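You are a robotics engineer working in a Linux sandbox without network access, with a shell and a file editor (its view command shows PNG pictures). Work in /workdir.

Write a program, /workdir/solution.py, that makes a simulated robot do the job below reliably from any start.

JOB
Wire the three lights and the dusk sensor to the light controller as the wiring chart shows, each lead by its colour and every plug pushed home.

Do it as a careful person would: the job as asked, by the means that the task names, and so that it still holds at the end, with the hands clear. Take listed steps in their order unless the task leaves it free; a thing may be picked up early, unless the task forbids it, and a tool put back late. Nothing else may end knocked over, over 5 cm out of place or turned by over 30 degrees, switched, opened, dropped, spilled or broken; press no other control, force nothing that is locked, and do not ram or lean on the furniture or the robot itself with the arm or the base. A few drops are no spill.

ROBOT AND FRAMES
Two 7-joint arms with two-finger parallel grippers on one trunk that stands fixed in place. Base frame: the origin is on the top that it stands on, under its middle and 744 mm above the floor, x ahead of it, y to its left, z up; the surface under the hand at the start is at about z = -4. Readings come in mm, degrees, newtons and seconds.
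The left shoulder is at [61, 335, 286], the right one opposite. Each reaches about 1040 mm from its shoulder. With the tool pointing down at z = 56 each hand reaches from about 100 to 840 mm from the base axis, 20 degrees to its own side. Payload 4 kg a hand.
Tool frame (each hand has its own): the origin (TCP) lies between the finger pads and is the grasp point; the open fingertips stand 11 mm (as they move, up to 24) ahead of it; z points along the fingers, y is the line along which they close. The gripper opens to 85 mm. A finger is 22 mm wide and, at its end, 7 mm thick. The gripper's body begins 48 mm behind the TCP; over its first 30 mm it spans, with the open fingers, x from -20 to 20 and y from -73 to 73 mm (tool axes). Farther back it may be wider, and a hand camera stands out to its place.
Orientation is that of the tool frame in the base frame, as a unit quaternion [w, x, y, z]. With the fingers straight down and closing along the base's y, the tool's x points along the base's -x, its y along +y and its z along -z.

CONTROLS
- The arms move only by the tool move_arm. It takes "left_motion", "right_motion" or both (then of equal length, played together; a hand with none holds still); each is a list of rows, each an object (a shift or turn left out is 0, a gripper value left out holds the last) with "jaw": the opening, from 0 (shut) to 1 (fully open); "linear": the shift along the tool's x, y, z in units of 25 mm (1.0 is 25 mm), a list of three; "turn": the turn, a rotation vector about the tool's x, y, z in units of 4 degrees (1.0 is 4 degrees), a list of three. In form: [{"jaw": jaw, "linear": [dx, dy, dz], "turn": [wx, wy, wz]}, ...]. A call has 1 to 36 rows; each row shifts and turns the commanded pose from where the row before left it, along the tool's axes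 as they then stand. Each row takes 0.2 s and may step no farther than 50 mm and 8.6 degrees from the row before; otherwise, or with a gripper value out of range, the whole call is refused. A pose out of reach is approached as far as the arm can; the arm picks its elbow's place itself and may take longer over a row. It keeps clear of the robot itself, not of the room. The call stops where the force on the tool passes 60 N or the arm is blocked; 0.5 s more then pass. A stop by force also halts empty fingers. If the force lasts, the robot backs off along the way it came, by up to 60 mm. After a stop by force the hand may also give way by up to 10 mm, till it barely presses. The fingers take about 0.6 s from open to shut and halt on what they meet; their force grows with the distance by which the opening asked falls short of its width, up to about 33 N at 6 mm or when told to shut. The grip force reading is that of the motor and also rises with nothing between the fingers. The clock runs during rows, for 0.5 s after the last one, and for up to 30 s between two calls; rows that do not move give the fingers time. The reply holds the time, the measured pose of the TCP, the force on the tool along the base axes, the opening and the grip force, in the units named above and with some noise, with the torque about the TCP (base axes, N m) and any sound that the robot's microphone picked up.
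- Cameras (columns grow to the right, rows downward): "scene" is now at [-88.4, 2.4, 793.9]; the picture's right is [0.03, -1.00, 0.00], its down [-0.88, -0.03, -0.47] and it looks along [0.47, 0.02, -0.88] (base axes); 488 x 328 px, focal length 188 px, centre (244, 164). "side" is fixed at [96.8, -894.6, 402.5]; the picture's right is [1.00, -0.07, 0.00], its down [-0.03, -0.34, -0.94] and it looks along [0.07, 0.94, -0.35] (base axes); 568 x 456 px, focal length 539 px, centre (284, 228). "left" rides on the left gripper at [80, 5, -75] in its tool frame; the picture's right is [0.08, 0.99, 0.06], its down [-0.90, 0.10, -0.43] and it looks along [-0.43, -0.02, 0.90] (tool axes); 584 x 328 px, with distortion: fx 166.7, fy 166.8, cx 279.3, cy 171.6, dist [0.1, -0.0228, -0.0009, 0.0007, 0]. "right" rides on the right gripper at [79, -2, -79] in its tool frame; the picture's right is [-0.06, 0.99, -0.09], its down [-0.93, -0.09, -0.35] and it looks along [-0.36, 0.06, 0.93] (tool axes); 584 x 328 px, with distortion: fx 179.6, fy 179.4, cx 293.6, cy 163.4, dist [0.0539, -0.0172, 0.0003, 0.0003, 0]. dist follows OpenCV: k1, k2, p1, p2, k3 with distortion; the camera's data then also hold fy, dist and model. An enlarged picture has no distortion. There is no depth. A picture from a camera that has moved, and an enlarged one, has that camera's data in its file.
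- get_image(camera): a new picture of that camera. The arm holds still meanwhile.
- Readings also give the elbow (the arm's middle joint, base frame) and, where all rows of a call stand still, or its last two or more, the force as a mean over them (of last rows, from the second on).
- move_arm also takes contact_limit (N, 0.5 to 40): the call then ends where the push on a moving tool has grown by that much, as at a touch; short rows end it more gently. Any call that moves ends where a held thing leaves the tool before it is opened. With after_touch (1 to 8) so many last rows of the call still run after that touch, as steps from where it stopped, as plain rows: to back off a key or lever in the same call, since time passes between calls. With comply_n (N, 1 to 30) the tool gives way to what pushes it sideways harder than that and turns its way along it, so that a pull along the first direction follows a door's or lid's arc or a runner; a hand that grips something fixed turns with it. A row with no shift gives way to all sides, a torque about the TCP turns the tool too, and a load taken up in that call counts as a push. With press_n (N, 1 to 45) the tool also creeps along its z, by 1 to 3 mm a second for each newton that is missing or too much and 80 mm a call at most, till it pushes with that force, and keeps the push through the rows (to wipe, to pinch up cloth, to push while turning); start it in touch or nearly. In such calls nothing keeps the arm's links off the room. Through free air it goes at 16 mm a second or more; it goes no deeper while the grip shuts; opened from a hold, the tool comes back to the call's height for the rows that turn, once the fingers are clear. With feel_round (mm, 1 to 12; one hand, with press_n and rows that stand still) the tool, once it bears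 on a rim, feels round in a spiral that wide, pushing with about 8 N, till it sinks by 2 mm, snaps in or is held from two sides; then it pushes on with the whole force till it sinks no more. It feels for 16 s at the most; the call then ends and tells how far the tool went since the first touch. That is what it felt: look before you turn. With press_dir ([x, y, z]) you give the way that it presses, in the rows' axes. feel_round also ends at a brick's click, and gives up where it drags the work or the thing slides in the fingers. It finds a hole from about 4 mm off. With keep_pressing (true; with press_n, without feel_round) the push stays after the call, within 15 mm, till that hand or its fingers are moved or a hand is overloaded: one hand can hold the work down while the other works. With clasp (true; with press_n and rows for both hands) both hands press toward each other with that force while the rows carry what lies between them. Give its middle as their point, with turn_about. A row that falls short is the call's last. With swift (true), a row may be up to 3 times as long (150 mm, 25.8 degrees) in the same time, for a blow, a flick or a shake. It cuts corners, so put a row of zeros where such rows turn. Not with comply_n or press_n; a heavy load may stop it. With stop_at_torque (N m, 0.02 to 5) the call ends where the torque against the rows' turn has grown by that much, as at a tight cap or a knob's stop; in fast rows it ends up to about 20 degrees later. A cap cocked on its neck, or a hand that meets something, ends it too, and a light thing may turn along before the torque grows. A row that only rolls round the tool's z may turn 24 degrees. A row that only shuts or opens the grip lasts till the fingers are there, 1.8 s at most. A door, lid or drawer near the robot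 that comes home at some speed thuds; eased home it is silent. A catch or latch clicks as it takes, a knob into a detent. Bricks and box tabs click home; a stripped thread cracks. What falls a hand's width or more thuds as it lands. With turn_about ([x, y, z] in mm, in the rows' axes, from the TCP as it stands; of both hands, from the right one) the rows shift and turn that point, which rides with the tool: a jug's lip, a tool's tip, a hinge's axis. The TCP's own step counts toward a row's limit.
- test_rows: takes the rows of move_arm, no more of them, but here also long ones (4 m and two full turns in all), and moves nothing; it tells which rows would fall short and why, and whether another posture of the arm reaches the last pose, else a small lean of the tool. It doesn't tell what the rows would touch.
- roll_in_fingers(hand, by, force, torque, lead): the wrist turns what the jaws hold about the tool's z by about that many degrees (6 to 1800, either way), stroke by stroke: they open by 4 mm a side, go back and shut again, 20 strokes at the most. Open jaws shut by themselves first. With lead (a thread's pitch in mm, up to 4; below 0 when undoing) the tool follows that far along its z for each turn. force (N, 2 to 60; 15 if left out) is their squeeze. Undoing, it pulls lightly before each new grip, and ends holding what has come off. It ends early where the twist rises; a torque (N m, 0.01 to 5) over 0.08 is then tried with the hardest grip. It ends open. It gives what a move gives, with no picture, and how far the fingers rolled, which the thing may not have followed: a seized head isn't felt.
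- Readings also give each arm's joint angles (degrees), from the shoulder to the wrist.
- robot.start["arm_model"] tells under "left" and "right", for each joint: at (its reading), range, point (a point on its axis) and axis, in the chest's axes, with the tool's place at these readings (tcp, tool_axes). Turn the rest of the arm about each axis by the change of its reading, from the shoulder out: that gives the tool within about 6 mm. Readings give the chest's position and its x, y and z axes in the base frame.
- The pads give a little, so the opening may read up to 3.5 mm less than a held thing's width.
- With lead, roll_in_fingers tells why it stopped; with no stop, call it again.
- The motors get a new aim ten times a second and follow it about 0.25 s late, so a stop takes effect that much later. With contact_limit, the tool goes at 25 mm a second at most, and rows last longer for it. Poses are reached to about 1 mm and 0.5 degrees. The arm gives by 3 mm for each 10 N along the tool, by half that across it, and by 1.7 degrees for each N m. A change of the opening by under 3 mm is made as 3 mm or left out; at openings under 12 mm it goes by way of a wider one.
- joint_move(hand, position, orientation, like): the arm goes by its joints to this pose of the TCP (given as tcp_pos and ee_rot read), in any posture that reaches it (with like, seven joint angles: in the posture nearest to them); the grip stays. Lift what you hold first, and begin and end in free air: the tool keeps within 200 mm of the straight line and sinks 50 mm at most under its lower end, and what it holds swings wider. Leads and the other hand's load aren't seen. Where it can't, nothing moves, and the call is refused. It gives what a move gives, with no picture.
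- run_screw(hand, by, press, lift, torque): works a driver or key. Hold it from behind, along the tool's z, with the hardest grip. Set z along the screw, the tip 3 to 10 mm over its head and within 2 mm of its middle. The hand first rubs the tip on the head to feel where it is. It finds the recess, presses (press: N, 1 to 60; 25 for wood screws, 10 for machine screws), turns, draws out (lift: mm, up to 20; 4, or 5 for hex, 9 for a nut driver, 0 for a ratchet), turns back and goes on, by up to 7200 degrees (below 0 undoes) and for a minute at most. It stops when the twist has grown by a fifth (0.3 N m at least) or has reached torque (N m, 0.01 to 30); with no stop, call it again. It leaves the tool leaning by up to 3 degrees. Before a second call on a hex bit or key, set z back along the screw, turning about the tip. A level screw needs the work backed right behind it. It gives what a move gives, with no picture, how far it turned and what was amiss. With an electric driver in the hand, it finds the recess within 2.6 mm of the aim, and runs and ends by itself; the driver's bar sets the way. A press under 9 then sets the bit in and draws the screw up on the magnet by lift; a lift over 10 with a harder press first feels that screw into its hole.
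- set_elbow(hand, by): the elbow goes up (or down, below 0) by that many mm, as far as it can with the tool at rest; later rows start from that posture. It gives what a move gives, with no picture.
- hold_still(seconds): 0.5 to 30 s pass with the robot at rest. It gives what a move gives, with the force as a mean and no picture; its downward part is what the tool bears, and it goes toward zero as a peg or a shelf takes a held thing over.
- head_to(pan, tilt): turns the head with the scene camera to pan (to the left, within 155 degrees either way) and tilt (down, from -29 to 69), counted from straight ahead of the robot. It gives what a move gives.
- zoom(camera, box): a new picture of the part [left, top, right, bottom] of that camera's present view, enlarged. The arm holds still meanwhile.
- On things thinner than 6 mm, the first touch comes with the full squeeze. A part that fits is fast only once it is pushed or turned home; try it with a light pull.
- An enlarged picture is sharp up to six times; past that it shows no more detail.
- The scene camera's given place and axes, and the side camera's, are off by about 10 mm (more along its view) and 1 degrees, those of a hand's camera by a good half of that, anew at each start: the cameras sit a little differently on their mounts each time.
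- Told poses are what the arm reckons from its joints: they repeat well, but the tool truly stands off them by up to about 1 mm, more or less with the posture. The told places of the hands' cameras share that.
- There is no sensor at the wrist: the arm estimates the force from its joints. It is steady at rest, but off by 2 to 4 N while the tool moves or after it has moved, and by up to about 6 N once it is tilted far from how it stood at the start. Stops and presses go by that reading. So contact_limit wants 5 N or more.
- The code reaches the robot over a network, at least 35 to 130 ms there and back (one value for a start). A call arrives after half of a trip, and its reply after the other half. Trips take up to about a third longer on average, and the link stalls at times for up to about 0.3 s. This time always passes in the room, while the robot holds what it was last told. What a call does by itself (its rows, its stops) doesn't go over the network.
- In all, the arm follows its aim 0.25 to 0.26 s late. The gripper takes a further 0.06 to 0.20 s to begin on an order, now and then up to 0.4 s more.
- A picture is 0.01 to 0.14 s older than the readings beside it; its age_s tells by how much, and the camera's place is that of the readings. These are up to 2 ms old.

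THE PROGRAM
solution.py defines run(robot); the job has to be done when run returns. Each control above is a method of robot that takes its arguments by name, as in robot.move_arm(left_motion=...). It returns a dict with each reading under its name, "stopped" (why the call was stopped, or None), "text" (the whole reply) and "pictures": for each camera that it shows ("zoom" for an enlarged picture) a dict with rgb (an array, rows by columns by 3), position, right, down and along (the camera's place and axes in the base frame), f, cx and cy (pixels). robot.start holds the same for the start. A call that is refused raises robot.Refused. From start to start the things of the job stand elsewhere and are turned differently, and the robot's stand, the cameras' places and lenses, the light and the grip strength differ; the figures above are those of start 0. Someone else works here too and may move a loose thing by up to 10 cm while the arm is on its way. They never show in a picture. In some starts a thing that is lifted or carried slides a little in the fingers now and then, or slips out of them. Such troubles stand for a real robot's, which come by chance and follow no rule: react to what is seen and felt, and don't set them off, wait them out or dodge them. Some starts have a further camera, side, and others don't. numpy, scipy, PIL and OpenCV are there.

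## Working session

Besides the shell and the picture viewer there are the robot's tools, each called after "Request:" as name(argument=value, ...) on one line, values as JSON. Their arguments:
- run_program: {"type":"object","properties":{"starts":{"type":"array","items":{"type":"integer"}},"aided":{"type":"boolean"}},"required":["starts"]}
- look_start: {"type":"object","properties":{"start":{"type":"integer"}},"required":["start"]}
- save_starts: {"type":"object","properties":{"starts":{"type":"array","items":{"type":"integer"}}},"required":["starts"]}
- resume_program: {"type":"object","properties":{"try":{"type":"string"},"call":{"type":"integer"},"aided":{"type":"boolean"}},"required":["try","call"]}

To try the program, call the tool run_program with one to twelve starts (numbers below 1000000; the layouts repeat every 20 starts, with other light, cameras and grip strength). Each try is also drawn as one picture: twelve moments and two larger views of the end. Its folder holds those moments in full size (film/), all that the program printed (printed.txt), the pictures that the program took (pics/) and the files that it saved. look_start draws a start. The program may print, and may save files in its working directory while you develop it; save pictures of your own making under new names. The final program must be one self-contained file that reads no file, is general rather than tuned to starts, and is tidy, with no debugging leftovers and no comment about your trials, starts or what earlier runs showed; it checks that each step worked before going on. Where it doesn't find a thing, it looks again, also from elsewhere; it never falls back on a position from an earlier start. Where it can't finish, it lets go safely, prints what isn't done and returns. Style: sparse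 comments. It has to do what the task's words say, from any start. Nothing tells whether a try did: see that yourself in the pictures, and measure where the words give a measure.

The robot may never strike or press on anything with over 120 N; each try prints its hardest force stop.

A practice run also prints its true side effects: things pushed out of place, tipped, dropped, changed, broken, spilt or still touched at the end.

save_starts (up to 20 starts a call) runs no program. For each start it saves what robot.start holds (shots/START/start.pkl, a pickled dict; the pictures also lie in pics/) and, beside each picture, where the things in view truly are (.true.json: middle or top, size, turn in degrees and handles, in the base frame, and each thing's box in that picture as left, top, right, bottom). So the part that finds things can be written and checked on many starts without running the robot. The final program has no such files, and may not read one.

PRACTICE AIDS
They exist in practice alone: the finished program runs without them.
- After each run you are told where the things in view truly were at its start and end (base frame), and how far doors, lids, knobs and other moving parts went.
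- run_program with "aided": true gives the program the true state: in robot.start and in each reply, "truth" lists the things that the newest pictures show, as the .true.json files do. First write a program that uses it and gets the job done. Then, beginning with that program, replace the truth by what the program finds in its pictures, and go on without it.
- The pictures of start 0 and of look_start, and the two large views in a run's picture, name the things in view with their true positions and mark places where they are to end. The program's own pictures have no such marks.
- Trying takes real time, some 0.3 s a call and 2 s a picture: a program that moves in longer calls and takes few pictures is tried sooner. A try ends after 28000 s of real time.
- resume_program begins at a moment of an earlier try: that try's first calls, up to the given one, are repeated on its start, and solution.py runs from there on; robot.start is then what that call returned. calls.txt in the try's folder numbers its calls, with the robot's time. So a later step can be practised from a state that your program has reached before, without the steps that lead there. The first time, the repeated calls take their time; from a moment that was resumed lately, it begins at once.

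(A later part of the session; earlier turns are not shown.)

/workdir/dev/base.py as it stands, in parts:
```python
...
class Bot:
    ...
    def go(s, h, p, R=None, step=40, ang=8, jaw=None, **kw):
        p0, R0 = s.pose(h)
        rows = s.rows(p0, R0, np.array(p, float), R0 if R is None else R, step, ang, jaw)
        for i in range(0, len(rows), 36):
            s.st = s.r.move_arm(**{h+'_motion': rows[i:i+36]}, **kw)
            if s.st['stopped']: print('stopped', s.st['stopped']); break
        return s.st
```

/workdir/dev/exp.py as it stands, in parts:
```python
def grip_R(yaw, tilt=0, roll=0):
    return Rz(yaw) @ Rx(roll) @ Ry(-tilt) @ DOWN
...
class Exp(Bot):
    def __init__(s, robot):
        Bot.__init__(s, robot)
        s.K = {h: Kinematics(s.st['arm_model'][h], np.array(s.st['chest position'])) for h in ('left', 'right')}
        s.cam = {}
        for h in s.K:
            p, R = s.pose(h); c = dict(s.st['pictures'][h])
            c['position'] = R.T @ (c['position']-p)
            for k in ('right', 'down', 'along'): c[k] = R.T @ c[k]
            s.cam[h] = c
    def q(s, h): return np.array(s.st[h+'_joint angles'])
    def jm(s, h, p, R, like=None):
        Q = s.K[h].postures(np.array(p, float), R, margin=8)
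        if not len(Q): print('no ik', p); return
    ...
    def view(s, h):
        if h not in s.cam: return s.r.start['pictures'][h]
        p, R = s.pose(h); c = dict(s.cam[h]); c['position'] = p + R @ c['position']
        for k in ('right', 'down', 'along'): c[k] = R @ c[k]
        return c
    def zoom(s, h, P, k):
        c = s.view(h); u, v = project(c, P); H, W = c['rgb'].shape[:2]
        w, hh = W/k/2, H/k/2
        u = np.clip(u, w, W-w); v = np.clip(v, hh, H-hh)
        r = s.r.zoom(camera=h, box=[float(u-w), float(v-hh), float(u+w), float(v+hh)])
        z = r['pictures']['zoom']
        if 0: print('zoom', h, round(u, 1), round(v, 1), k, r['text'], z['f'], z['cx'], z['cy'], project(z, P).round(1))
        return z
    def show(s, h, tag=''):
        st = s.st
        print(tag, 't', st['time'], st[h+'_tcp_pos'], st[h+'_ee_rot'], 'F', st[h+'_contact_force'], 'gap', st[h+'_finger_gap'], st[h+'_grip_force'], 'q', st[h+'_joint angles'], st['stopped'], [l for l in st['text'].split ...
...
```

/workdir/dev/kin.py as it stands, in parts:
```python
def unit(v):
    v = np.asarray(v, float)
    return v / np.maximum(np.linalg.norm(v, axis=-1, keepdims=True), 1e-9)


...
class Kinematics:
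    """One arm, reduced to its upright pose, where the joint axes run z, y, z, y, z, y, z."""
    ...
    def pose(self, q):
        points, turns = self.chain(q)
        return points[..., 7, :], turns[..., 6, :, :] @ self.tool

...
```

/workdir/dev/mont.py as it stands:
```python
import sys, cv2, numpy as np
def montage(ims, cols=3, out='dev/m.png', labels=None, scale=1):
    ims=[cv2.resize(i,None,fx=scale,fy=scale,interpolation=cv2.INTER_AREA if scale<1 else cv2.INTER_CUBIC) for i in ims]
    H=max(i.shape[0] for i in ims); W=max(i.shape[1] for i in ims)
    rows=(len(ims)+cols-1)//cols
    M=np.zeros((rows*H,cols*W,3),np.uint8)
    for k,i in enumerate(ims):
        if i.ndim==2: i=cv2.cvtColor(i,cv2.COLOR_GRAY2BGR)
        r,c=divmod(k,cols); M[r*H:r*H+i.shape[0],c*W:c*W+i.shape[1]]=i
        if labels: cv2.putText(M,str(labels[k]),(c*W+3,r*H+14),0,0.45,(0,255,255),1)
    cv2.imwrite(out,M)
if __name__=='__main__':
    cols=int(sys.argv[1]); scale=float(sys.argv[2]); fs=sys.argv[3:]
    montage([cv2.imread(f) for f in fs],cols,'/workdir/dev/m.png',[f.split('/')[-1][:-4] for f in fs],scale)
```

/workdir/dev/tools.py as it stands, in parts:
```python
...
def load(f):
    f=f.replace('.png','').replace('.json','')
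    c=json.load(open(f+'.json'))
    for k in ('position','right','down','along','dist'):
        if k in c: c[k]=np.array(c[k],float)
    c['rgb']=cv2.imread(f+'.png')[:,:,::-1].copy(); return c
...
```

View /workdir/dev/m.png

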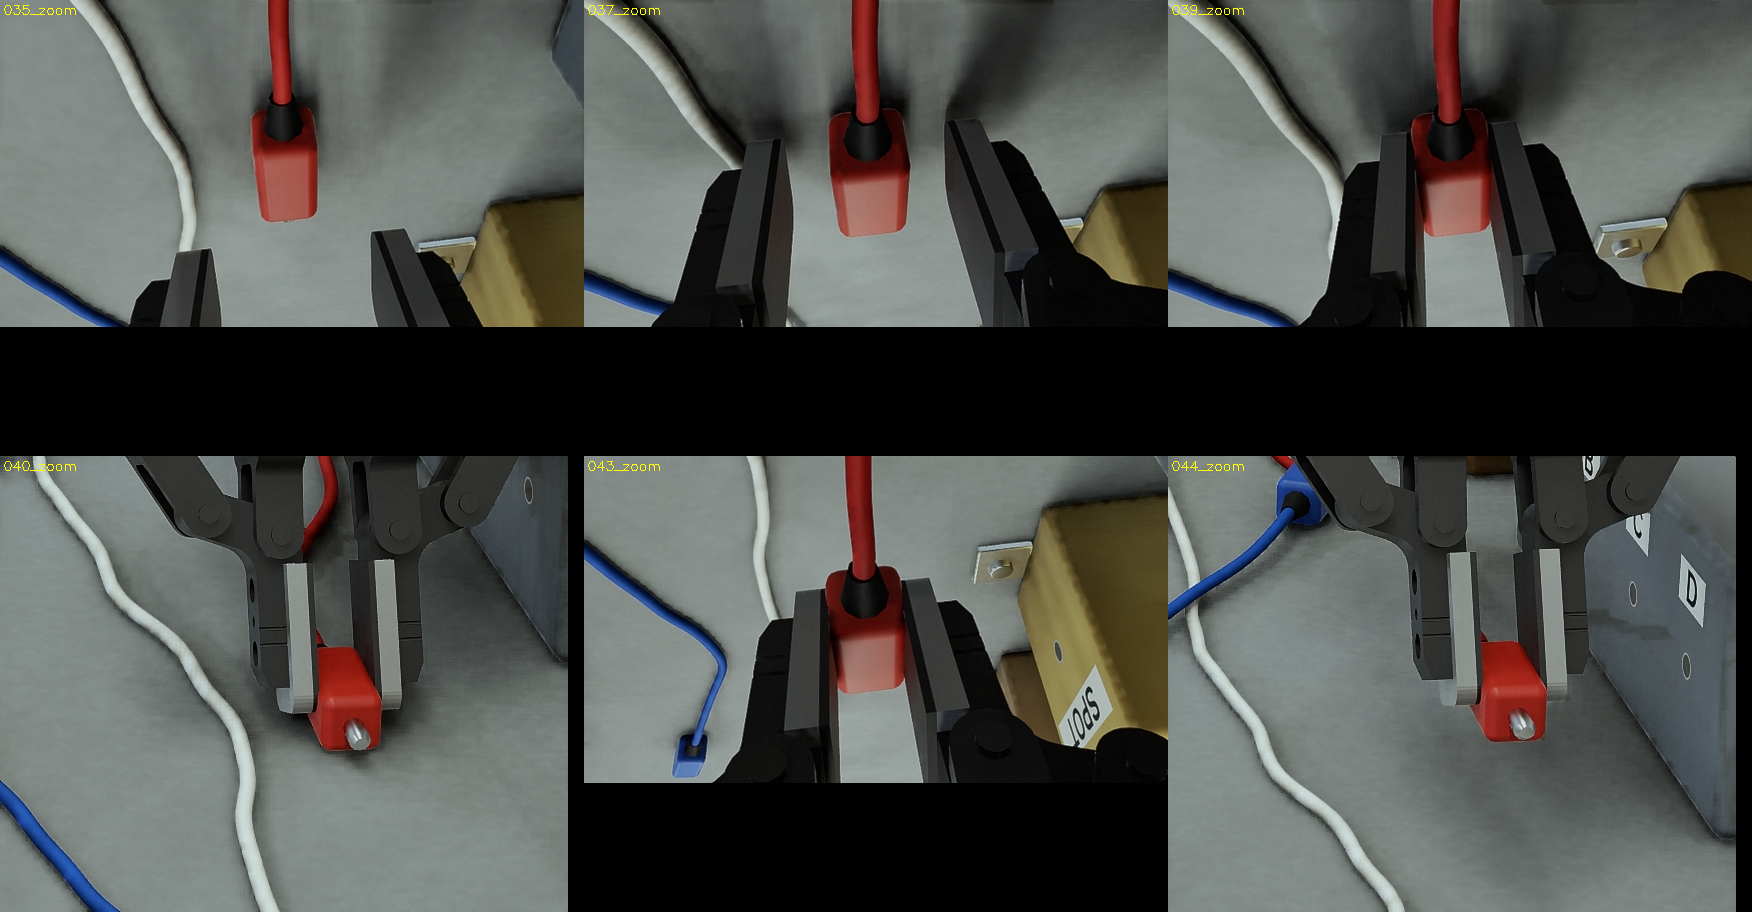

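```bash
cd /workdir; python3 - <<'EOF'
s=open('dev/exp.py').read()
s=s.replace("        s.K = {h: Kinematics(s.st['arm_model'][h], np.array(s.st['chest position'])) for h in ('left', 'right')}",
"""        now = s.st
        if 'side' not in s.st.get('pictures', {}): print('keys', list(now), list(now['pictures'])); s.st = pickle.load(open(f'/workdir/shots/{START}/start.pkl','rb'))
        s.st0 = s.st
        s.K = {h: Kinematics(s.st['arm_model'][h], np.array(s.st['chest position'])) for h in ('left', 'right')}""")
s=s.replace("            s.cam[h] = c\n","            s.cam[h] = c\n        s.st = now\n        if 'time' not in now: s.st = robot.hold_still(seconds=0.5)\n")
s=s.replace("s.r.start['pictures'][h]","s.st0['pictures'][h]")
s="START=0\n"+s
open('dev/exp.py','w').write(s)
EOF
cat dev/base.py dev/kin.py dev/exp.py > solution.py; cat >> solution.py <<'EOF'
def run(robot):
    np.set_printoptions(precision=2,suppress=True,linewidth=200)
    b = Exp(robot)
    R0=grip_R(-90,25)
    c=R0.T@(np.array([276.1,-163,3.6])-[276.1,-152.8,22.7]); ax=R0.T@[0,-1,0]
    A=np.array([334.21,39.78,34.26]); R=grip_R(1.3,25); n=R@ax
    at=lambda d: A-n*(24.5+d)-R@c
    b.go('right',at(25)+[0,0,20],R); b.show('right')
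    b.go('right',at(25),R); b.show('right')
    b.zoom('right',A-n*40,3)
    b.go('right',at(3),R); b.show('right')
    b.zoom('side',A,6)
    for i in range(14):
        b.st=robot.move_arm(right_motion=[{'linear':list(ax*1.5/25)}]); b.show('right',round(float((b.pose('right')[0]-at(0))@n),1))
        if i in(4,8): b.zoom('side',A,6)
    b.zoom('side',A,6)
    b.zoom('right',A-n*15,3)
EOF
```

```text
(no output)
```

Request:
resume_program(try="006_start0", call=36, aided=true)

```text
start 0: the program ran to its end; ended at 59 s after 23 calls; force stops 0; side effects: dl red lead b is still touched; picture: runs/007_start0/film.png
truly, at the start (base frame, mm): red lead middle [291.0, 100.0, -1.0]; red plug middle [318.0, 359.0, 4.0], turned -97.0 degrees; red plug middle [276.0, -163.0, 4.0], turned -86.0 degrees; blue lead middle [199.0, -138.0, 0.0]; blue plug middle [274.0, 108.0, 4.0], turned -116.0 degrees; blue plug middle [172.0, -397.0, 4.0], turned -137.0 degrees; yellow lead middle [110.0, -30.0, -1.0]; yellow plug middle [54.0, 192.0, 4.0], turned -62.0 degrees; yellow plug middle [132.0, -284.0, 4.0], turned -94.0 degrees; white lead middle [234.0, -74.0, -1.0]; white plug middle [222.0, 199.0, 4.0], turned -82.0 degrees; white plug middle [246.0, -346.0, 4.0], turned -80.0 degrees; wiring chart middle [562.0, 34.0, 122.0], turned -85.0 degrees; lamp carton middle [584.0, 478.0, 72.0], turned 26.0 degrees
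truly, at the end (base frame, mm): red lead middle [271.0, 167.0, 5.0]; red plug middle [322.0, 384.0, 4.0], turned -62.0 degrees; red plug middle [318.0, 40.0, 34.0], turned 32.0 degrees; blue lead middle [198.0, -135.0, -1.0]; blue plug middle [272.0, 112.0, 4.0], turned -127.0 degrees; blue plug middle [172.0, -397.0, 4.0], turned -131.0 degrees; yellow lead middle [110.0, -30.0, -1.0]; yellow plug middle [54.0, 192.0, 4.0], turned -62.0 degrees; yellow plug middle [132.0, -284.0, 4.0], turned -94.0 degrees; white lead middle [234.0, -74.0, -1.0]; white plug middle [222.0, 199.0, 4.0], turned -82.0 degrees; white plug middle [246.0, -346.0, 4.0], turned -80.0 degrees; wiring chart middle [562.0, 34.0, 122.0], turned -85.0 degrees; lamp carton middle [584.0, 478.0, 72.0], turned 26.0 degrees
 t 44.7 [274.4, 37.7, 73.7] [0.213, -0.011, 0.977, 0.005] F [1.3, -1.4, -0.5] gap 15.1 32.2 q [78.3, 33.6, 2.4, 119.9, 50.7, 29.4, 59.5] None []
 t 45.5 [275.0, 38.5, 53.1] [0.217, -0.011, 0.976, 0.001] F [2.9, -0.8, -0.4] gap 15.1 32.6 q [80.4, 36.8, 4.8, 120.1, 53.6, 27.0, 55.3] None []
 t 46.5 [296.8, 39.1, 53.3] [0.216, -0.012, 0.976, 0.001] F [2.8, -1.0, -0.4] gap 15.1 33.0 q [77.0, 37.1, 4.5, 118.9, 54.0, 26.4, 58.3] None []
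-1.5 t 47.4 [298.0, 39.3, 53.5] [0.217, -0.011, 0.976, 0.001] F [3.0, -0.9, -0.7] gap 15.1 32.8 q [76.9, 37.2, 4.5, 118.8, 54.0, 26.4, 58.4] None []
-0.1 t 48.3 [299.4, 39.3, 53.5] [0.217, -0.011, 0.976, 0.001] F [1.8, -0.7, -1.2] gap 15.1 32.9 q [76.7, 37.2, 4.6, 118.7, 54.1, 26.3, 58.5] None []
0.7 t 49.1 [300.2, 39.3, 53.2] [0.217, -0.012, 0.976, 0.001] F [-0.5, 0.0, -0.5] gap 15.1 32.6 q [76.4, 37.2, 4.5, 118.6, 54.0, 26.4, 58.8] None []
2.0 t 49.9 [301.5, 39.6, 53.6] [0.216, -0.011, 0.976, 0.0] F [-1.7, -0.2, -0.5] gap 15.1 33.0 q [76.2, 37.2, 4.3, 118.6, 53.9, 26.4, 59.1] None []
2.4 t 50.8 [301.9, 39.5, 53.5] [0.216, -0.012, 0.976, 0.0] F [-3.4, -0.8, 0.2] gap 15.1 32.8 q [75.9, 37.2, 4.2, 118.5, 53.9, 26.4, 59.4] None []
2.9 t 51.7 [302.4, 39.4, 53.6] [0.215, -0.013, 0.977, 0.0] F [-5.2, -1.6, 1.0] gap 15.1 32.8 q [75.7, 37.2, 4.1, 118.4, 53.8, 26.4, 59.7] None []
3.2 t 52.6 [302.7, 39.4, 53.8] [0.214, -0.013, 0.977, 0.0] F [-7.3, -2.1, 1.6] gap 15.1 32.6 q [75.5, 37.1, 3.9, 118.4, 53.7, 26.5, 59.9] None []
3.7 t 53.4 [303.2, 39.4, 53.8] [0.213, -0.013, 0.977, 0.0] F [-8.9, -2.3, 2.1] gap 15.1 32.7 q [75.2, 37.1, 3.8, 118.3, 53.6, 26.5, 60.2] None []
4.3 t 54.2 [303.8, 39.3, 53.8] [0.212, -0.014, 0.977, 0.0] F [-11.3, -2.8, 2.4] gap 15.1 32.4 q [75.0, 37.1, 3.6, 118.2, 53.5, 26.5, 60.4] None []
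4.7 t 55.2 [304.2, 39.3, 53.8] [0.211, -0.014, 0.977, 0.0] F [-12.7, -3.3, 2.7] gap 15.1 33.6 q [74.8, 37.1, 3.5, 118.2, 53.4, 26.5, 60.7] None []
4.9 t 56.0 [304.4, 39.3, 53.8] [0.211, -0.015, 0.977, 0.0] F [-14.3, -3.9, 2.9] gap 15.1 33.0 q [74.6, 37.1, 3.3, 118.1, 53.3, 26.6, 61.0] None []
5.4 t 56.9 [304.9, 39.3, 53.9] [0.21, -0.014, 0.977, -0.001] F [-15.8, -4.3, 3.2] gap 15.1 32.8 q [74.4, 37.1, 3.2, 118.1, 53.2, 26.6, 61.2] None []
5.5 t 57.7 [305.0, 39.1, 54.0] [0.21, -0.015, 0.978, -0.001] F [-17.9, -4.9, 3.9] gap 15.1 32.8 q [74.2, 37.1, 3.0, 118.0, 53.1, 26.7, 61.5] None []
7.8 t 58.5 [307.3, 39.4, 53.9] [0.21, -0.015, 0.978, -0.001] F [-17.9, -4.3, 3.4] gap 15.1 32.8 q [73.7, 37.1, 2.9, 117.8, 53.0, 26.6, 61.9] None []
```

```bash
cd /workdir/runs/007_start0/pics; head -2 ../printed.txt; python3 /workdir/dev/mont.py 3 1 $(ls *zoom.png | tail -6); tail -3 ../calls.txt
```

```text
keys ['stopped', 'text', 'time', 'left_tcp_pos', 'left_ee_rot', 'left_contact_force', 'left_torque', 'left_finger_gap', 'left_grip_force', 'left_joint angles', 'left_elbow', 'right_tcp_pos', 'right_ee_rot', 'right_contact_force', 'right_torque', 'right_finger_gap', 'right_grip_force', 'right_joint angles', 'right_elbow', "right joints allow a turn about the tool's z of", 'chest position', 'chest axes', 'head pan, tilt', 'truth', 'pictures', 'arm_model'] []
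 t 44.7 [274.4, 37.7, 73.7] [0.213, -0.011, 0.977, 0.005] F [1.3, -1.4, -0.5] gap 15.1 32.2 q [78.3, 33.6, 2.4, 119.9, 50.7, 29.4, 59.5] None []
57 58.5 s move_arm
58 58.6 s zoom
59 58.8 s zoom
```

View /workdir/dev/m.png

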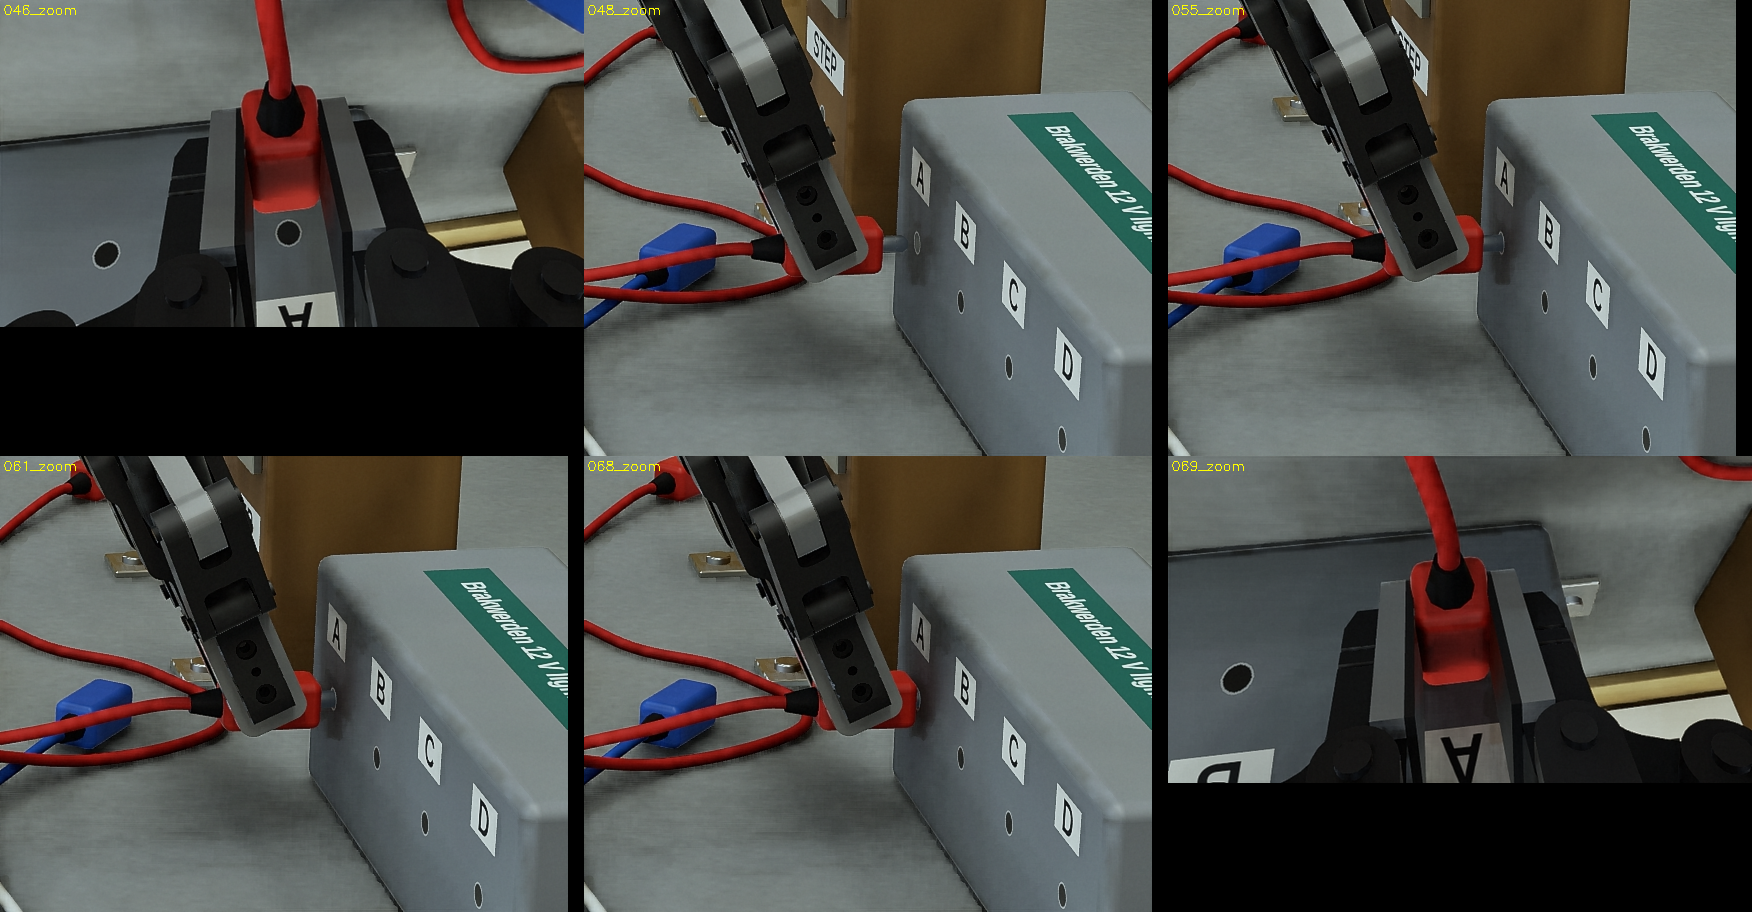

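```bash
cd /workdir; cat dev/base.py dev/kin.py dev/exp.py > solution.py; cat >> solution.py <<'EOF'
def run(robot):
    np.set_printoptions(precision=1,suppress=True,linewidth=200)
    b = Exp(robot)
    R0=grip_R(-90,25)
    c=R0.T@(np.array([276.1,-163,3.6])-[276.1,-152.8,22.7]); ax=R0.T@[0,-1,0]
    A=np.array([334.21,39.78,34.26]); R=grip_R(1.3,25); n=R@ax
    at=lambda d: A-n*(24.5+d)-R@c
    def show(tag=''):
        st=b.st
        t=[(t['centre'],t['tilt']) for t in st.get('truth',[]) if t['name']=='red plug' and t['centre'][1]<200]
        print(tag,b.pose('right')[0]-at(0),st['right_contact_force'],st['right_torque'],st['right_finger_gap'],t,st['stopped'],[l for l in st['text'].split('\n') if not l.startswith(('time', 'left_', 'right_', 'chest', 'head', 'left joints', 'right joints'))])
    def step(d,**kw):
        b.st=robot.move_arm(right_motion=[{'linear':list(ax*d/25)}],**kw); show(d)
    b.zoom('right',A-n*15,3)
    for i in range(6): step(2.5)
    b.zoom('side',A,6)
    step(-12);step(-12)
    for i in range(9): step(-2)
    b.zoom('side',A,6)
    for off,roll in [([0,0,1.5],0),([0,0,3],0),([0,2,0],0),([0,-3.5,0],0),([0,0,0],-30)]:
        R=grip_R(1.3,25,roll)
        b.go('right',at(8)+off,R); b.go('right',at(2)+off,R); show(('--- off',off,roll))
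        for i in range(6): step(4)
        b.zoom('side',A,6)
        step(-12);step(-12);step(-12)
    R=grip_R(1.3,25)
    b.go('right',at(8)+[0,3,-3],R); b.go('right',at(1)+[0,3,-3],R)
    t0=b.st['time']
    b.st=robot.move_arm(right_motion=[{}]*3,press_n=30,press_dir=list(ax),feel_round=6); show('feel');print(b.st['time']-t0)
    b.zoom('side',A,6)
EOF
```

```text
(no output)
```

Request:
resume_program(try="007_start0", call=57, aided=true)

```text
start 0: the program ran to its end; ended at 130 s after 84 calls; force stops 0; side effects: dl red lead b is still touched; picture: runs/008_start0/film.png
truly, at the start (base frame, mm): red lead middle [291.0, 100.0, -1.0]; red plug middle [318.0, 359.0, 4.0], turned -97.0 degrees; red plug middle [276.0, -163.0, 4.0], turned -86.0 degrees; blue lead middle [199.0, -138.0, 0.0]; blue plug middle [274.0, 108.0, 4.0], turned -116.0 degrees; blue plug middle [172.0, -397.0, 4.0], turned -137.0 degrees; yellow lead middle [110.0, -30.0, -1.0]; yellow plug middle [54.0, 192.0, 4.0], turned -62.0 degrees; yellow plug middle [132.0, -284.0, 4.0], turned -94.0 degrees; white lead middle [234.0, -74.0, -1.0]; white plug middle [222.0, 199.0, 4.0], turned -82.0 degrees; white plug middle [246.0, -346.0, 4.0], turned -80.0 degrees; wiring chart middle [562.0, 34.0, 122.0], turned -85.0 degrees; lamp carton middle [584.0, 478.0, 72.0], turned 26.0 degrees
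truly, at the end (base frame, mm): red lead middle [272.0, 186.0, 6.0]; red plug middle [328.0, 414.0, 4.0], turned -60.0 degrees; red plug middle [319.0, 40.0, 35.0], turned -8.0 degrees; blue lead middle [198.0, -133.0, -1.0]; blue plug middle [270.0, 114.0, 4.0], turned -133.0 degrees; blue plug middle [172.0, -397.0, 4.0], turned -131.0 degrees; yellow lead middle [110.0, -30.0, -1.0]; yellow plug middle [54.0, 192.0, 4.0], turned -62.0 degrees; yellow plug middle [132.0, -284.0, 4.0], turned -94.0 degrees; white lead middle [234.0, -74.0, -1.0]; white plug middle [222.0, 199.0, 4.0], turned -82.0 degrees; white plug middle [246.0, -346.0, 4.0], turned -80.0 degrees; wiring chart middle [562.0, 34.0, 122.0], turned -85.0 degrees; lamp carton middle [584.0, 478.0, 72.0], turned 26.0 degrees
None ['heard: pop']
('--- off', [0, -3.5, 0], 0) [-1.7 -3.3  0.3] [0.4, 0.4, -1.3] [-0.15, -0.09, 0.1] 15.1 [([308.0, 36.0, 34.0], 90)] None []
4 [ 0.9 -3.3  0.2] [-2.8, -0.7, -0.1] [-0.03, 0.03, 0.22] 15.1 [([310.0, 36.0, 34.0], 90)] None []
4 [ 1.  -3.4  0.4] [-8.7, -2.9, 2.3] [-0.1, 0.19, 0.16] 15.1 [([310.0, 36.0, 34.0], 89)] None []
4 [ 1.1 -3.4  0.6] [-15.8, -4.3, 4.1] [-0.12, 0.25, 0.14] 15.1 [([310.0, 36.0, 34.0], 89)] None []
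4 [ 1.2 -3.3  0.8] [-22.6, -5.5, 5.7] [-0.16, 0.33, 0.1] 15.1 [([310.0, 36.0, 35.0], 89)] None []
4 [ 1.3 -3.3  0.9] [-29.7, -7.5, 9.3] [-0.2, 0.33, 0.04] 15.1 [([310.0, 36.0, 35.0], 89)] None []
4 [ 1.4 -3.3  1. ] [-36.0, -9.0, 11.1] [-0.23, 0.4, 0.0] 15.1 [([310.0, 36.0, 35.0], 88)] None []
-12 [ 1.1 -3.2  0.5] [-16.7, -4.6, 4.0] [0.02, 0.11, 0.24] 15.1 [([310.0, 36.0, 34.0], 89)] None []
-12 [-2.  -3.5  0.4] [0.8, -0.5, -1.1] [-0.11, 0.06, 0.35] 15.1 [([308.0, 36.0, 34.0], 90)] None []
-12 [-13.2  -4.3  -0.2] [1.9, -0.3, -1.0] [0.14, 0.16, 0.13] 15.1 [([296.0, 35.0, 34.0], 90)] None []
('--- off', [0, 0, 0], -30) [-1.5 -0.9  0.3] [2.0, -0.4, -1.4] [-0.02, 0.23, 0.05] 15.1 [([308.0, 38.0, 34.0], 90)] None []
4 [ 1.3 -0.   0.2] [-1.7, 0.6, -2.0] [0.07, 0.08, 0.32] 15.1 [([311.0, 39.0, 34.0], 90)] None []
4 [2.6 0.2 0.1] [-5.1, -0.5, -0.1] [0.01, 0.12, 0.13] 15.1 [([312.0, 39.0, 34.0], 90)] None []
4 [3.8 0.3 0.4] [-9.8, -2.0, 1.3] [0.17, 0.23, 0.08] 15.1 [([313.0, 40.0, 34.0], 90)] None []
4 [4.9 0.4 0.4] [-15.3, -2.9, 1.8] [0.14, 0.18, 0.03] 15.1 [([314.0, 40.0, 34.0], 89)] None []
4 [6.4 0.6 0.6] [-19.2, -4.1, 3.1] [0.25, 0.19, -0.15] 15.1 [([316.0, 40.0, 34.0], 89)] None []
4 [10.   0.6  0.6] [-19.9, -4.0, 2.6] [-0.1, 0.19, -0.01] 15.1 [([319.0, 40.0, 34.0], 89)] None ['heard: snap']
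-12 [9.7 0.3 0.2] [1.0, 0.7, -2.1] [0.13, 0.17, 0.44] 15.1 [([319.0, 40.0, 34.0], 90)] None []
-12 [ 9.3 -0.  -0.2] [20.6, 5.2, -5.4] [0.29, 0.02, 0.77] 15.1 [([319.0, 40.0, 34.0], 91)] None []
-12 [-13.9  -1.    0.8] [1.6, 0.1, -1.3] [0.05, 0.11, 0.22] 15.1 [([296.0, 38.0, 35.0], 90)] None ['heard: pop']
feel [10.6  0.1  2. ] [1.1, 0.3, -1.2] [-0.18, 0.26, 0.06] 15.1 [([319.0, 40.0, 35.0], 86)] stopped in row 3 (right hand): it sank and bears again, or is held from two sides; the commanded pose is now the measured one ['the right tool went since the first touch: [10.0, -3.1, 5.7]', 'heard: snap', 'stopped in row 3 (right hand): it sank and bears again, or is held from two sides; the commanded pose is now the measured one']
6.799999999999997
```

```bash
cd /workdir/runs/008_start0/pics; tail -n +2 ../printed.txt; python3 /workdir/dev/mont.py 4 0.8 $(ls *zoom.png | tail -8)
```

```text
2.5 [9.7 0.4 0.6] [-19.4, -4.1, 4.1] [-0.26, 0.16, 0.18] 15.1 [([319.0, 40.0, 34.0], 89)] None ['heard: snap']
2.5 [9.8 0.5 0.6] [-24.5, -5.2, 5.2] [-0.26, 0.15, 0.04] 15.1 [([319.0, 40.0, 34.0], 89)] None []
2.5 [9.8 0.5 0.6] [-28.1, -6.0, 5.9] [-0.25, 0.08, -0.01] 15.1 [([319.0, 40.0, 34.0], 89)] None []
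2.5 [9.8 0.6 0.6] [-33.3, -7.2, 7.0] [-0.27, 0.07, -0.02] 15.1 [([319.0, 40.0, 34.0], 89)] None []
2.5 [9.9 0.6 0.6] [-36.5, -7.8, 7.7] [-0.28, 0.09, -0.04] 15.1 [([319.0, 40.0, 34.0], 89)] None []
2.5 [10.   0.6  0.6] [-41.5, -8.6, 8.8] [-0.35, 0.22, -0.07] 15.1 [([319.0, 40.0, 34.0], 89)] None []
-12 [9.9 0.5 0.3] [-20.3, -4.6, 4.4] [-0.13, 0.43, 0.22] 15.1 [([319.0, 40.0, 34.0], 90)] None []
-12 [ 9.8  0.5 -0.1] [1.0, 0.8, -3.0] [-0.01, 0.37, 0.39] 15.1 [([319.0, 40.0, 34.0], 90)] None []
-2 [ 9.8  0.5 -0.1] [4.9, 1.6, -3.8] [-0.02, 0.35, 0.42] 15.1 [([319.0, 40.0, 34.0], 90)] None []
-2 [ 9.7  0.5 -0.2] [8.3, 2.4, -4.7] [-0.01, 0.31, 0.41] 15.1 [([319.0, 40.0, 34.0], 91)] None []
-2 [ 9.6  0.5 -0.3] [11.8, 3.2, -5.7] [0.01, 0.24, 0.43] 15.1 [([319.0, 40.0, 34.0], 91)] None []
-2 [ 9.5  0.5 -0.4] [15.3, 4.0, -6.5] [0.04, 0.18, 0.41] 15.1 [([319.0, 40.0, 34.0], 91)] None []
-2 [ 9.4  0.5 -0.5] [18.7, 4.9, -7.5] [0.03, 0.12, 0.43] 15.1 [([319.0, 40.0, 34.0], 91)] None []
-2 [ 9.3  0.5 -0.5] [22.0, 5.8, -8.1] [0.04, 0.06, 0.42] 15.1 [([319.0, 40.0, 34.0], 91)] None []
-2 [ 7.5  0.4 -0.8] [21.0, 5.6, -7.2] [0.04, 0.02, 0.51] 15.1 [([317.0, 40.0, 34.0], 91)] None []
-2 [ 2.4  0.4 -0.4] [8.3, 1.9, -0.3] [-0.06, 0.28, 0.08] 15.1 [([312.0, 40.0, 34.0], 91)] None ['heard: pop']
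-2 [-8.1  0.   0.8] [1.7, 0.4, -1.6] [-0.13, 0.16, 0.28] 15.1 [([301.0, 39.0, 35.0], 90)] None []
('--- off', [0, 0, 1.5], 0) [-2.3  0.4  2.1] [1.5, -0.5, -0.7] [0.11, 0.1, 0.24] 15.1 [([307.0, 40.0, 36.0], 90)] None []
4 [1.1 0.4 1.9] [1.3, -0.4, -0.7] [0.01, 0.25, 0.27] 15.1 [([311.0, 40.0, 36.0], 90)] None []
4 [3.1 0.  0.1] [-1.4, -0.4, -2.2] [0.05, 0.47, 0.16] 15.1 [([312.0, 39.0, 34.0], 90)] None []
4 [3.9 0.2 0.3] [-8.4, -1.1, 0.0] [-0.27, 0.43, 0.24] 15.1 [([313.0, 39.0, 34.0], 89)] None []
4 [5.  0.4 0.5] [-12.9, -3.0, 1.3] [-0.29, 0.51, 0.21] 15.1 [([314.0, 39.0, 34.0], 89)] None []
4 [6.6 0.3 0.5] [-18.3, -4.4, 1.8] [-0.19, 0.64, 0.23] 15.1 [([316.0, 39.0, 35.0], 89)] None []
4 [10.   0.3  0.4] [-19.5, -3.8, 2.4] [-0.15, 0.52, 0.16] 15.1 [([319.0, 40.0, 34.0], 89)] None ['heard: snap']
-12 [9.7 0.4 0. ] [0.2, 1.2, -3.8] [0.09, 0.21, 0.44] 15.1 [([319.0, 40.0, 34.0], 90)] None []
-12 [ 8.6  0.2 -0.1] [19.6, 6.1, -10.2] [0.19, 0.03, 0.32] 15.1 [([318.0, 40.0, 34.0], 91)] None []
-12 [-13.9  -0.5   2. ] [1.2, 0.5, -0.6] [0.11, 0.11, 0.4] 15.1 [([295.0, 39.0, 36.0], 90)] None ['heard: pop']
('--- off', [0, 0, 3], 0) [-1.8  0.5  2.9] [1.3, -0.2, 0.3] [-0.21, 0.04, 0.24] 15.1 [([308.0, 40.0, 37.0], 90)] None []
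4 [0.7 0.7 2.9] [-1.9, -1.4, -0.5] [-0.01, -0.1, 0.17] 15.1 [([310.0, 40.0, 37.0], 90)] None []
4 [0.8 0.6 3. ] [-9.2, -1.9, 0.9] [0.04, -0.02, 0.26] 15.1 [([310.0, 40.0, 37.0], 90)] None []
4 [5.  0.  0.7] [-6.5, -0.2, -5.7] [0.1, 0.49, 0.48] 15.1 [([314.0, 39.0, 35.0], 89)] None []
4 [5.1 0.  0.8] [-13.4, -2.3, -3.3] [0.09, 0.41, 0.38] 15.1 [([314.0, 39.0, 35.0], 89)] None []
4 [ 6.2 -0.1  0.6] [-17.6, -3.8, -3.2] [-0.11, 0.56, 0.33] 15.1 [([315.0, 39.0, 35.0], 89)] None []
4 [9.8 0.4 0.7] [-18.6, -2.6, -2.0] [-0.1, 0.47, 0.27] 15.1 [([319.0, 40.0, 35.0], 89)] None ['heard: snap']
-12 [9.8 0.5 0.3] [1.6, 1.8, -9.7] [-0.03, 0.35, 0.21] 15.1 [([319.0, 40.0, 34.0], 89)] None []
-12 [8.7 0.2 0. ] [20.6, 5.9, -13.3] [0.02, 0.38, 0.3] 15.1 [([318.0, 40.0, 34.0], 90)] None []
-12 [-13.4  -0.4   3.2] [1.7, 0.2, 0.9] [-0.16, 0.21, 0.28] 15.1 [([296.0, 39.0, 37.0], 90)] None ['heard: pop']
('--- off', [0, 2, 0], 0) [-2.4  2.2 -0.7] [1.1, 0.9, -0.3] [-0.05, 0.22, 0.07] 15.1 [([307.0, 41.0, 34.0], 90)] None []
4 [ 1.2  2.  -0.6] [0.2, -0.4, -0.7] [-0.01, 0.18, 0.27] 15.1 [([311.0, 41.0, 34.0], 90)] None []
4 [ 1.6  1.7 -0.6] [-6.0, -1.7, 0.2] [-0.02, 0.33, 0.19] 15.1 [([311.0, 41.0, 34.0], 90)] None []
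4 [4.1 0.6 0.3] [-10.5, -6.1, 2.8] [-0.05, 0.02, 0.15] 15.1 [([313.0, 39.0, 34.0], 90)] None []
4 [4.8 0.2 0.4] [-15.3, -7.4, 2.6] [0.07, 0.12, 0.21] 15.1 [([314.0, 39.0, 34.0], 89)] None []
4 [6.8 0.3 0.5] [-18.9, -7.9, 3.3] [0.02, -0.03, 0.13] 15.1 [([316.0, 39.0, 34.0], 89)] None []
4 [10.   0.3  0.5] [-20.7, -6.5, 4.2] [-0.52, 0.18, 0.09] 15.1 [([319.0, 40.0, 34.0], 89)] None ['heard: snap']
-12 [9.8 0.3 0.1] [0.1, -2.4, -0.2] [-0.16, 0.34, 0.12] 15.1 [([319.0, 40.0, 34.0], 90)] None []
-12 [ 9.3  0.6 -0.3] [21.7, 2.6, -4.1] [-0.06, 0.03, 0.32] 15.1 [([319.0, 40.0, 34.0], 91)] None []
-12 [-14.    1.8   0.4] [1.1, -0.3, -1.5] [0.09, -0.12, 0.15] 15.1 [([296.0, 41.0, 34.0], 90)] None ['heard: pop']
('--- off', [0, -3.5, 0], 0) [-1.7 -3.3  0.3] [0.4, 0.4, -1.3] [-0.15, -0.09, 0.1] 15.1 [([308.0, 36.0, 34.0], 90)] None []
4 [ 0.9 -3.3  0.2] [-2.8, -0.7, -0.1] [-0.03, 0.03, 0.22] 15.1 [([310.0, 36.0, 34.0], 90)] None []
4 [ 1.  -3.4  0.4] [-8.7, -2.9, 2.3] [-0.1, 0.19, 0.16] 15.1 [([310.0, 36.0, 34.0], 89)] None []
4 [ 1.1 -3.4  0.6] [-15.8, -4.3, 4.1] [-0.12, 0.25, 0.14] 15.1 [([310.0, 36.0, 34.0], 89)] None []
4 [ 1.2 -3.3  0.8] [-22.6, -5.5, 5.7] [-0.16, 0.33, 0.1] 15.1 [([310.0, 36.0, 35.0], 89)] None []
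4 [ 1.3 -3.3  0.9] [-29.7, -7.5, 9.3] [-0.2, 0.33, 0.04] 15.1 [([310.0, 36.0, 35.0], 89)] None []
4 [ 1.4 -3.3  1. ] [-36.0, -9.0, 11.1] [-0.23, 0.4, 0.0] 15.1 [([310.0, 36.0, 35.0], 88)] None []
-12 [ 1.1 -3.2  0.5] [-16.7, -4.6, 4.0] [0.02, 0.11, 0.24] 15.1 [([310.0, 36.0, 34.0], 89)] None []
-12 [-2.  -3.5  0.4] [0.8, -0.5, -1.1] [-0.11, 0.06, 0.35] 15.1 [([308.0, 36.0, 34.0], 90)] None []
-12 [-13.2  -4.3  -0.2] [1.9, -0.3, -1.0] [0.14, 0.16, 0.13] 15.1 [([296.0, 35.0, 34.0], 90)] None []
('--- off', [0, 0, 0], -30) [-1.5 -0.9  0.3] [2.0, -0.4, -1.4] [-0.02, 0.23, 0.05] 15.1 [([308.0, 38.0, 34.0], 90)] None []
4 [ 1.3 -0.   0.2] [-1.7, 0.6, -2.0] [0.07, 0.08, 0.32] 15.1 [([311.0, 39.0, 34.0], 90)] None []
4 [2.6 0.2 0.1] [-5.1, -0.5, -0.1] [0.01, 0.12, 0.13] 15.1 [([312.0, 39.0, 34.0], 90)] None []
4 [3.8 0.3 0.4] [-9.8, -2.0, 1.3] [0.17, 0.23, 0.08] 15.1 [([313.0, 40.0, 34.0], 90)] None []
4 [4.9 0.4 0.4] [-15.3, -2.9, 1.8] [0.14, 0.18, 0.03] 15.1 [([314.0, 40.0, 34.0], 89)] None []
4 [6.4 0.6 0.6] [-19.2, -4.1, 3.1] [0.25, 0.19, -0.15] 15.1 [([316.0, 40.0, 34.0], 89)] None []
4 [10.   0.6  0.6] [-19.9, -4.0, 2.6] [-0.1, 0.19, -0.01] 15.1 [([319.0, 40.0, 34.0], 89)] None ['heard: snap']
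-12 [9.7 0.3 0.2] [1.0, 0.7, -2.1] [0.13, 0.17, 0.44] 15.1 [([319.0, 40.0, 34.0], 90)] None []
-12 [ 9.3 -0.  -0.2] [20.6, 5.2, -5.4] [0.29, 0.02, 0.77] 15.1 [([319.0, 40.0, 34.0], 91)] None []
-12 [-13.9  -1.    0.8] [1.6, 0.1, -1.3] [0.05, 0.11, 0.22] 15.1 [([296.0, 38.0, 35.0], 90)] None ['heard: pop']
feel [10.6  0.1  2. ] [1.1, 0.3, -1.2] [-0.18, 0.26, 0.06] 15.1 [([319.0, 40.0, 35.0], 86)] stopped in row 3 (right hand): it sank and bears again, or is held from two sides; the commanded pose is now the measured one ['the right tool went since the first touch: [10.0, -3.1, 5.7]', 'heard: snap', 'stopped in row 3 (right hand): it sank and bears again, or is held from two sides; the commanded pose is now the measured one']
6.799999999999997
```

View /workdir/dev/m.png

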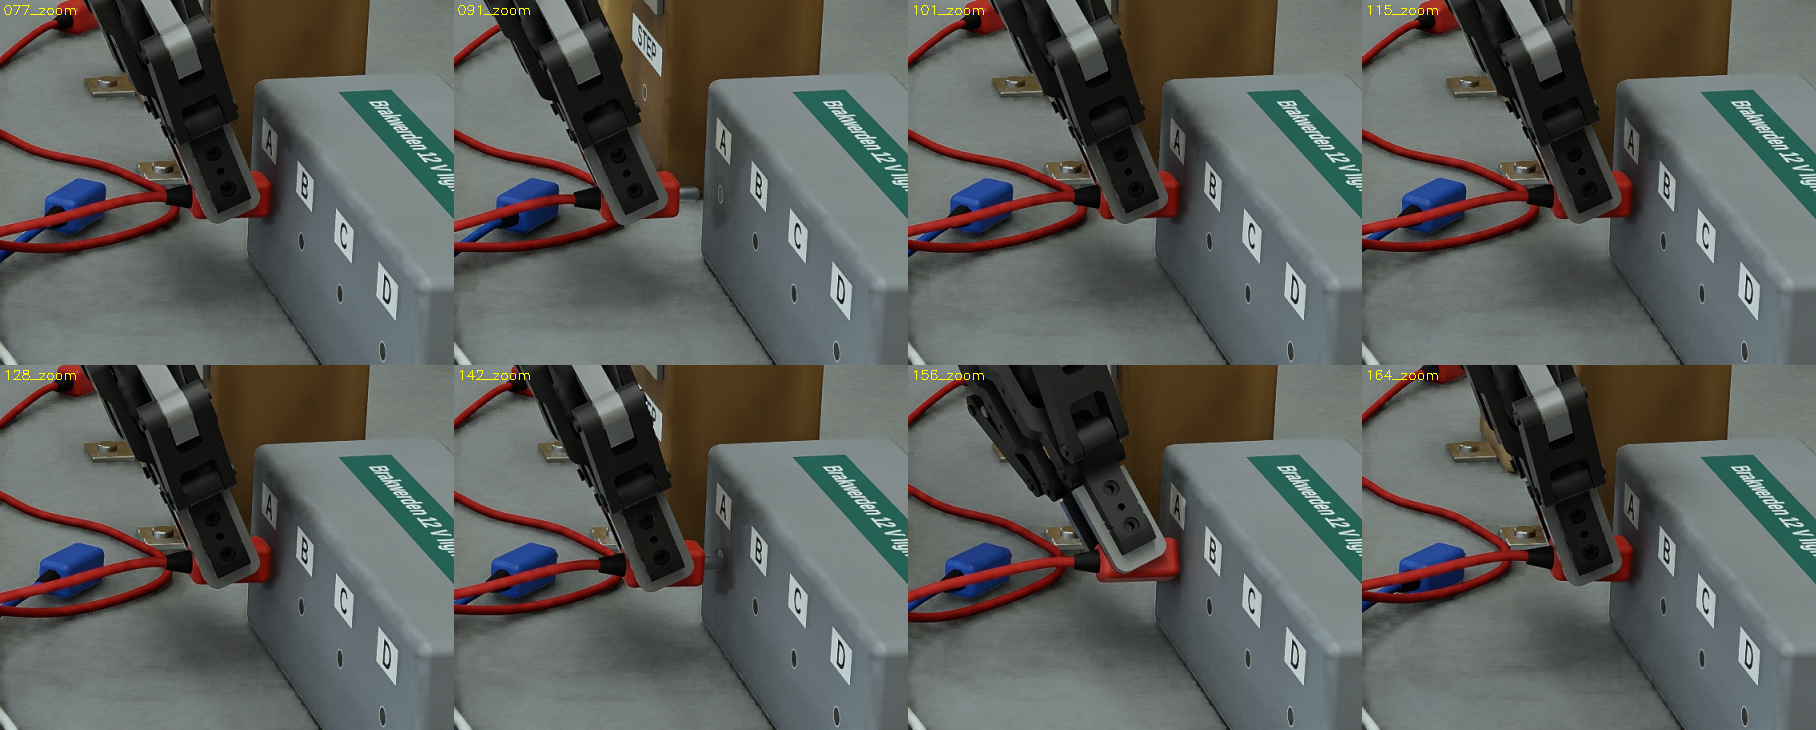

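```bash
cd /workdir; cat dev/base.py dev/kin.py dev/exp.py > solution.py; cat >> solution.py <<'EOF'
def run(robot):
    b = Exp(robot)
    rows={}
    for h in b.K:
        p,R=b.pose(h); base=b.K[h].points[0]
        g=np.r_[base[:2]+unit((p-base)[:2])*310,520]
        rows[h+'_motion']=[{'linear':list(R.T@(g-p)/10/25)}]*10
    b.st=robot.move_arm(**rows)
    robot.get_image(camera='scene')
    for j in range(3):
        for i in range(3):
            robot.zoom(camera='scene',box=[i*145+18,j*98+10,i*145+18+162,j*98+10+109])
EOF
```

```text
(no output)
```

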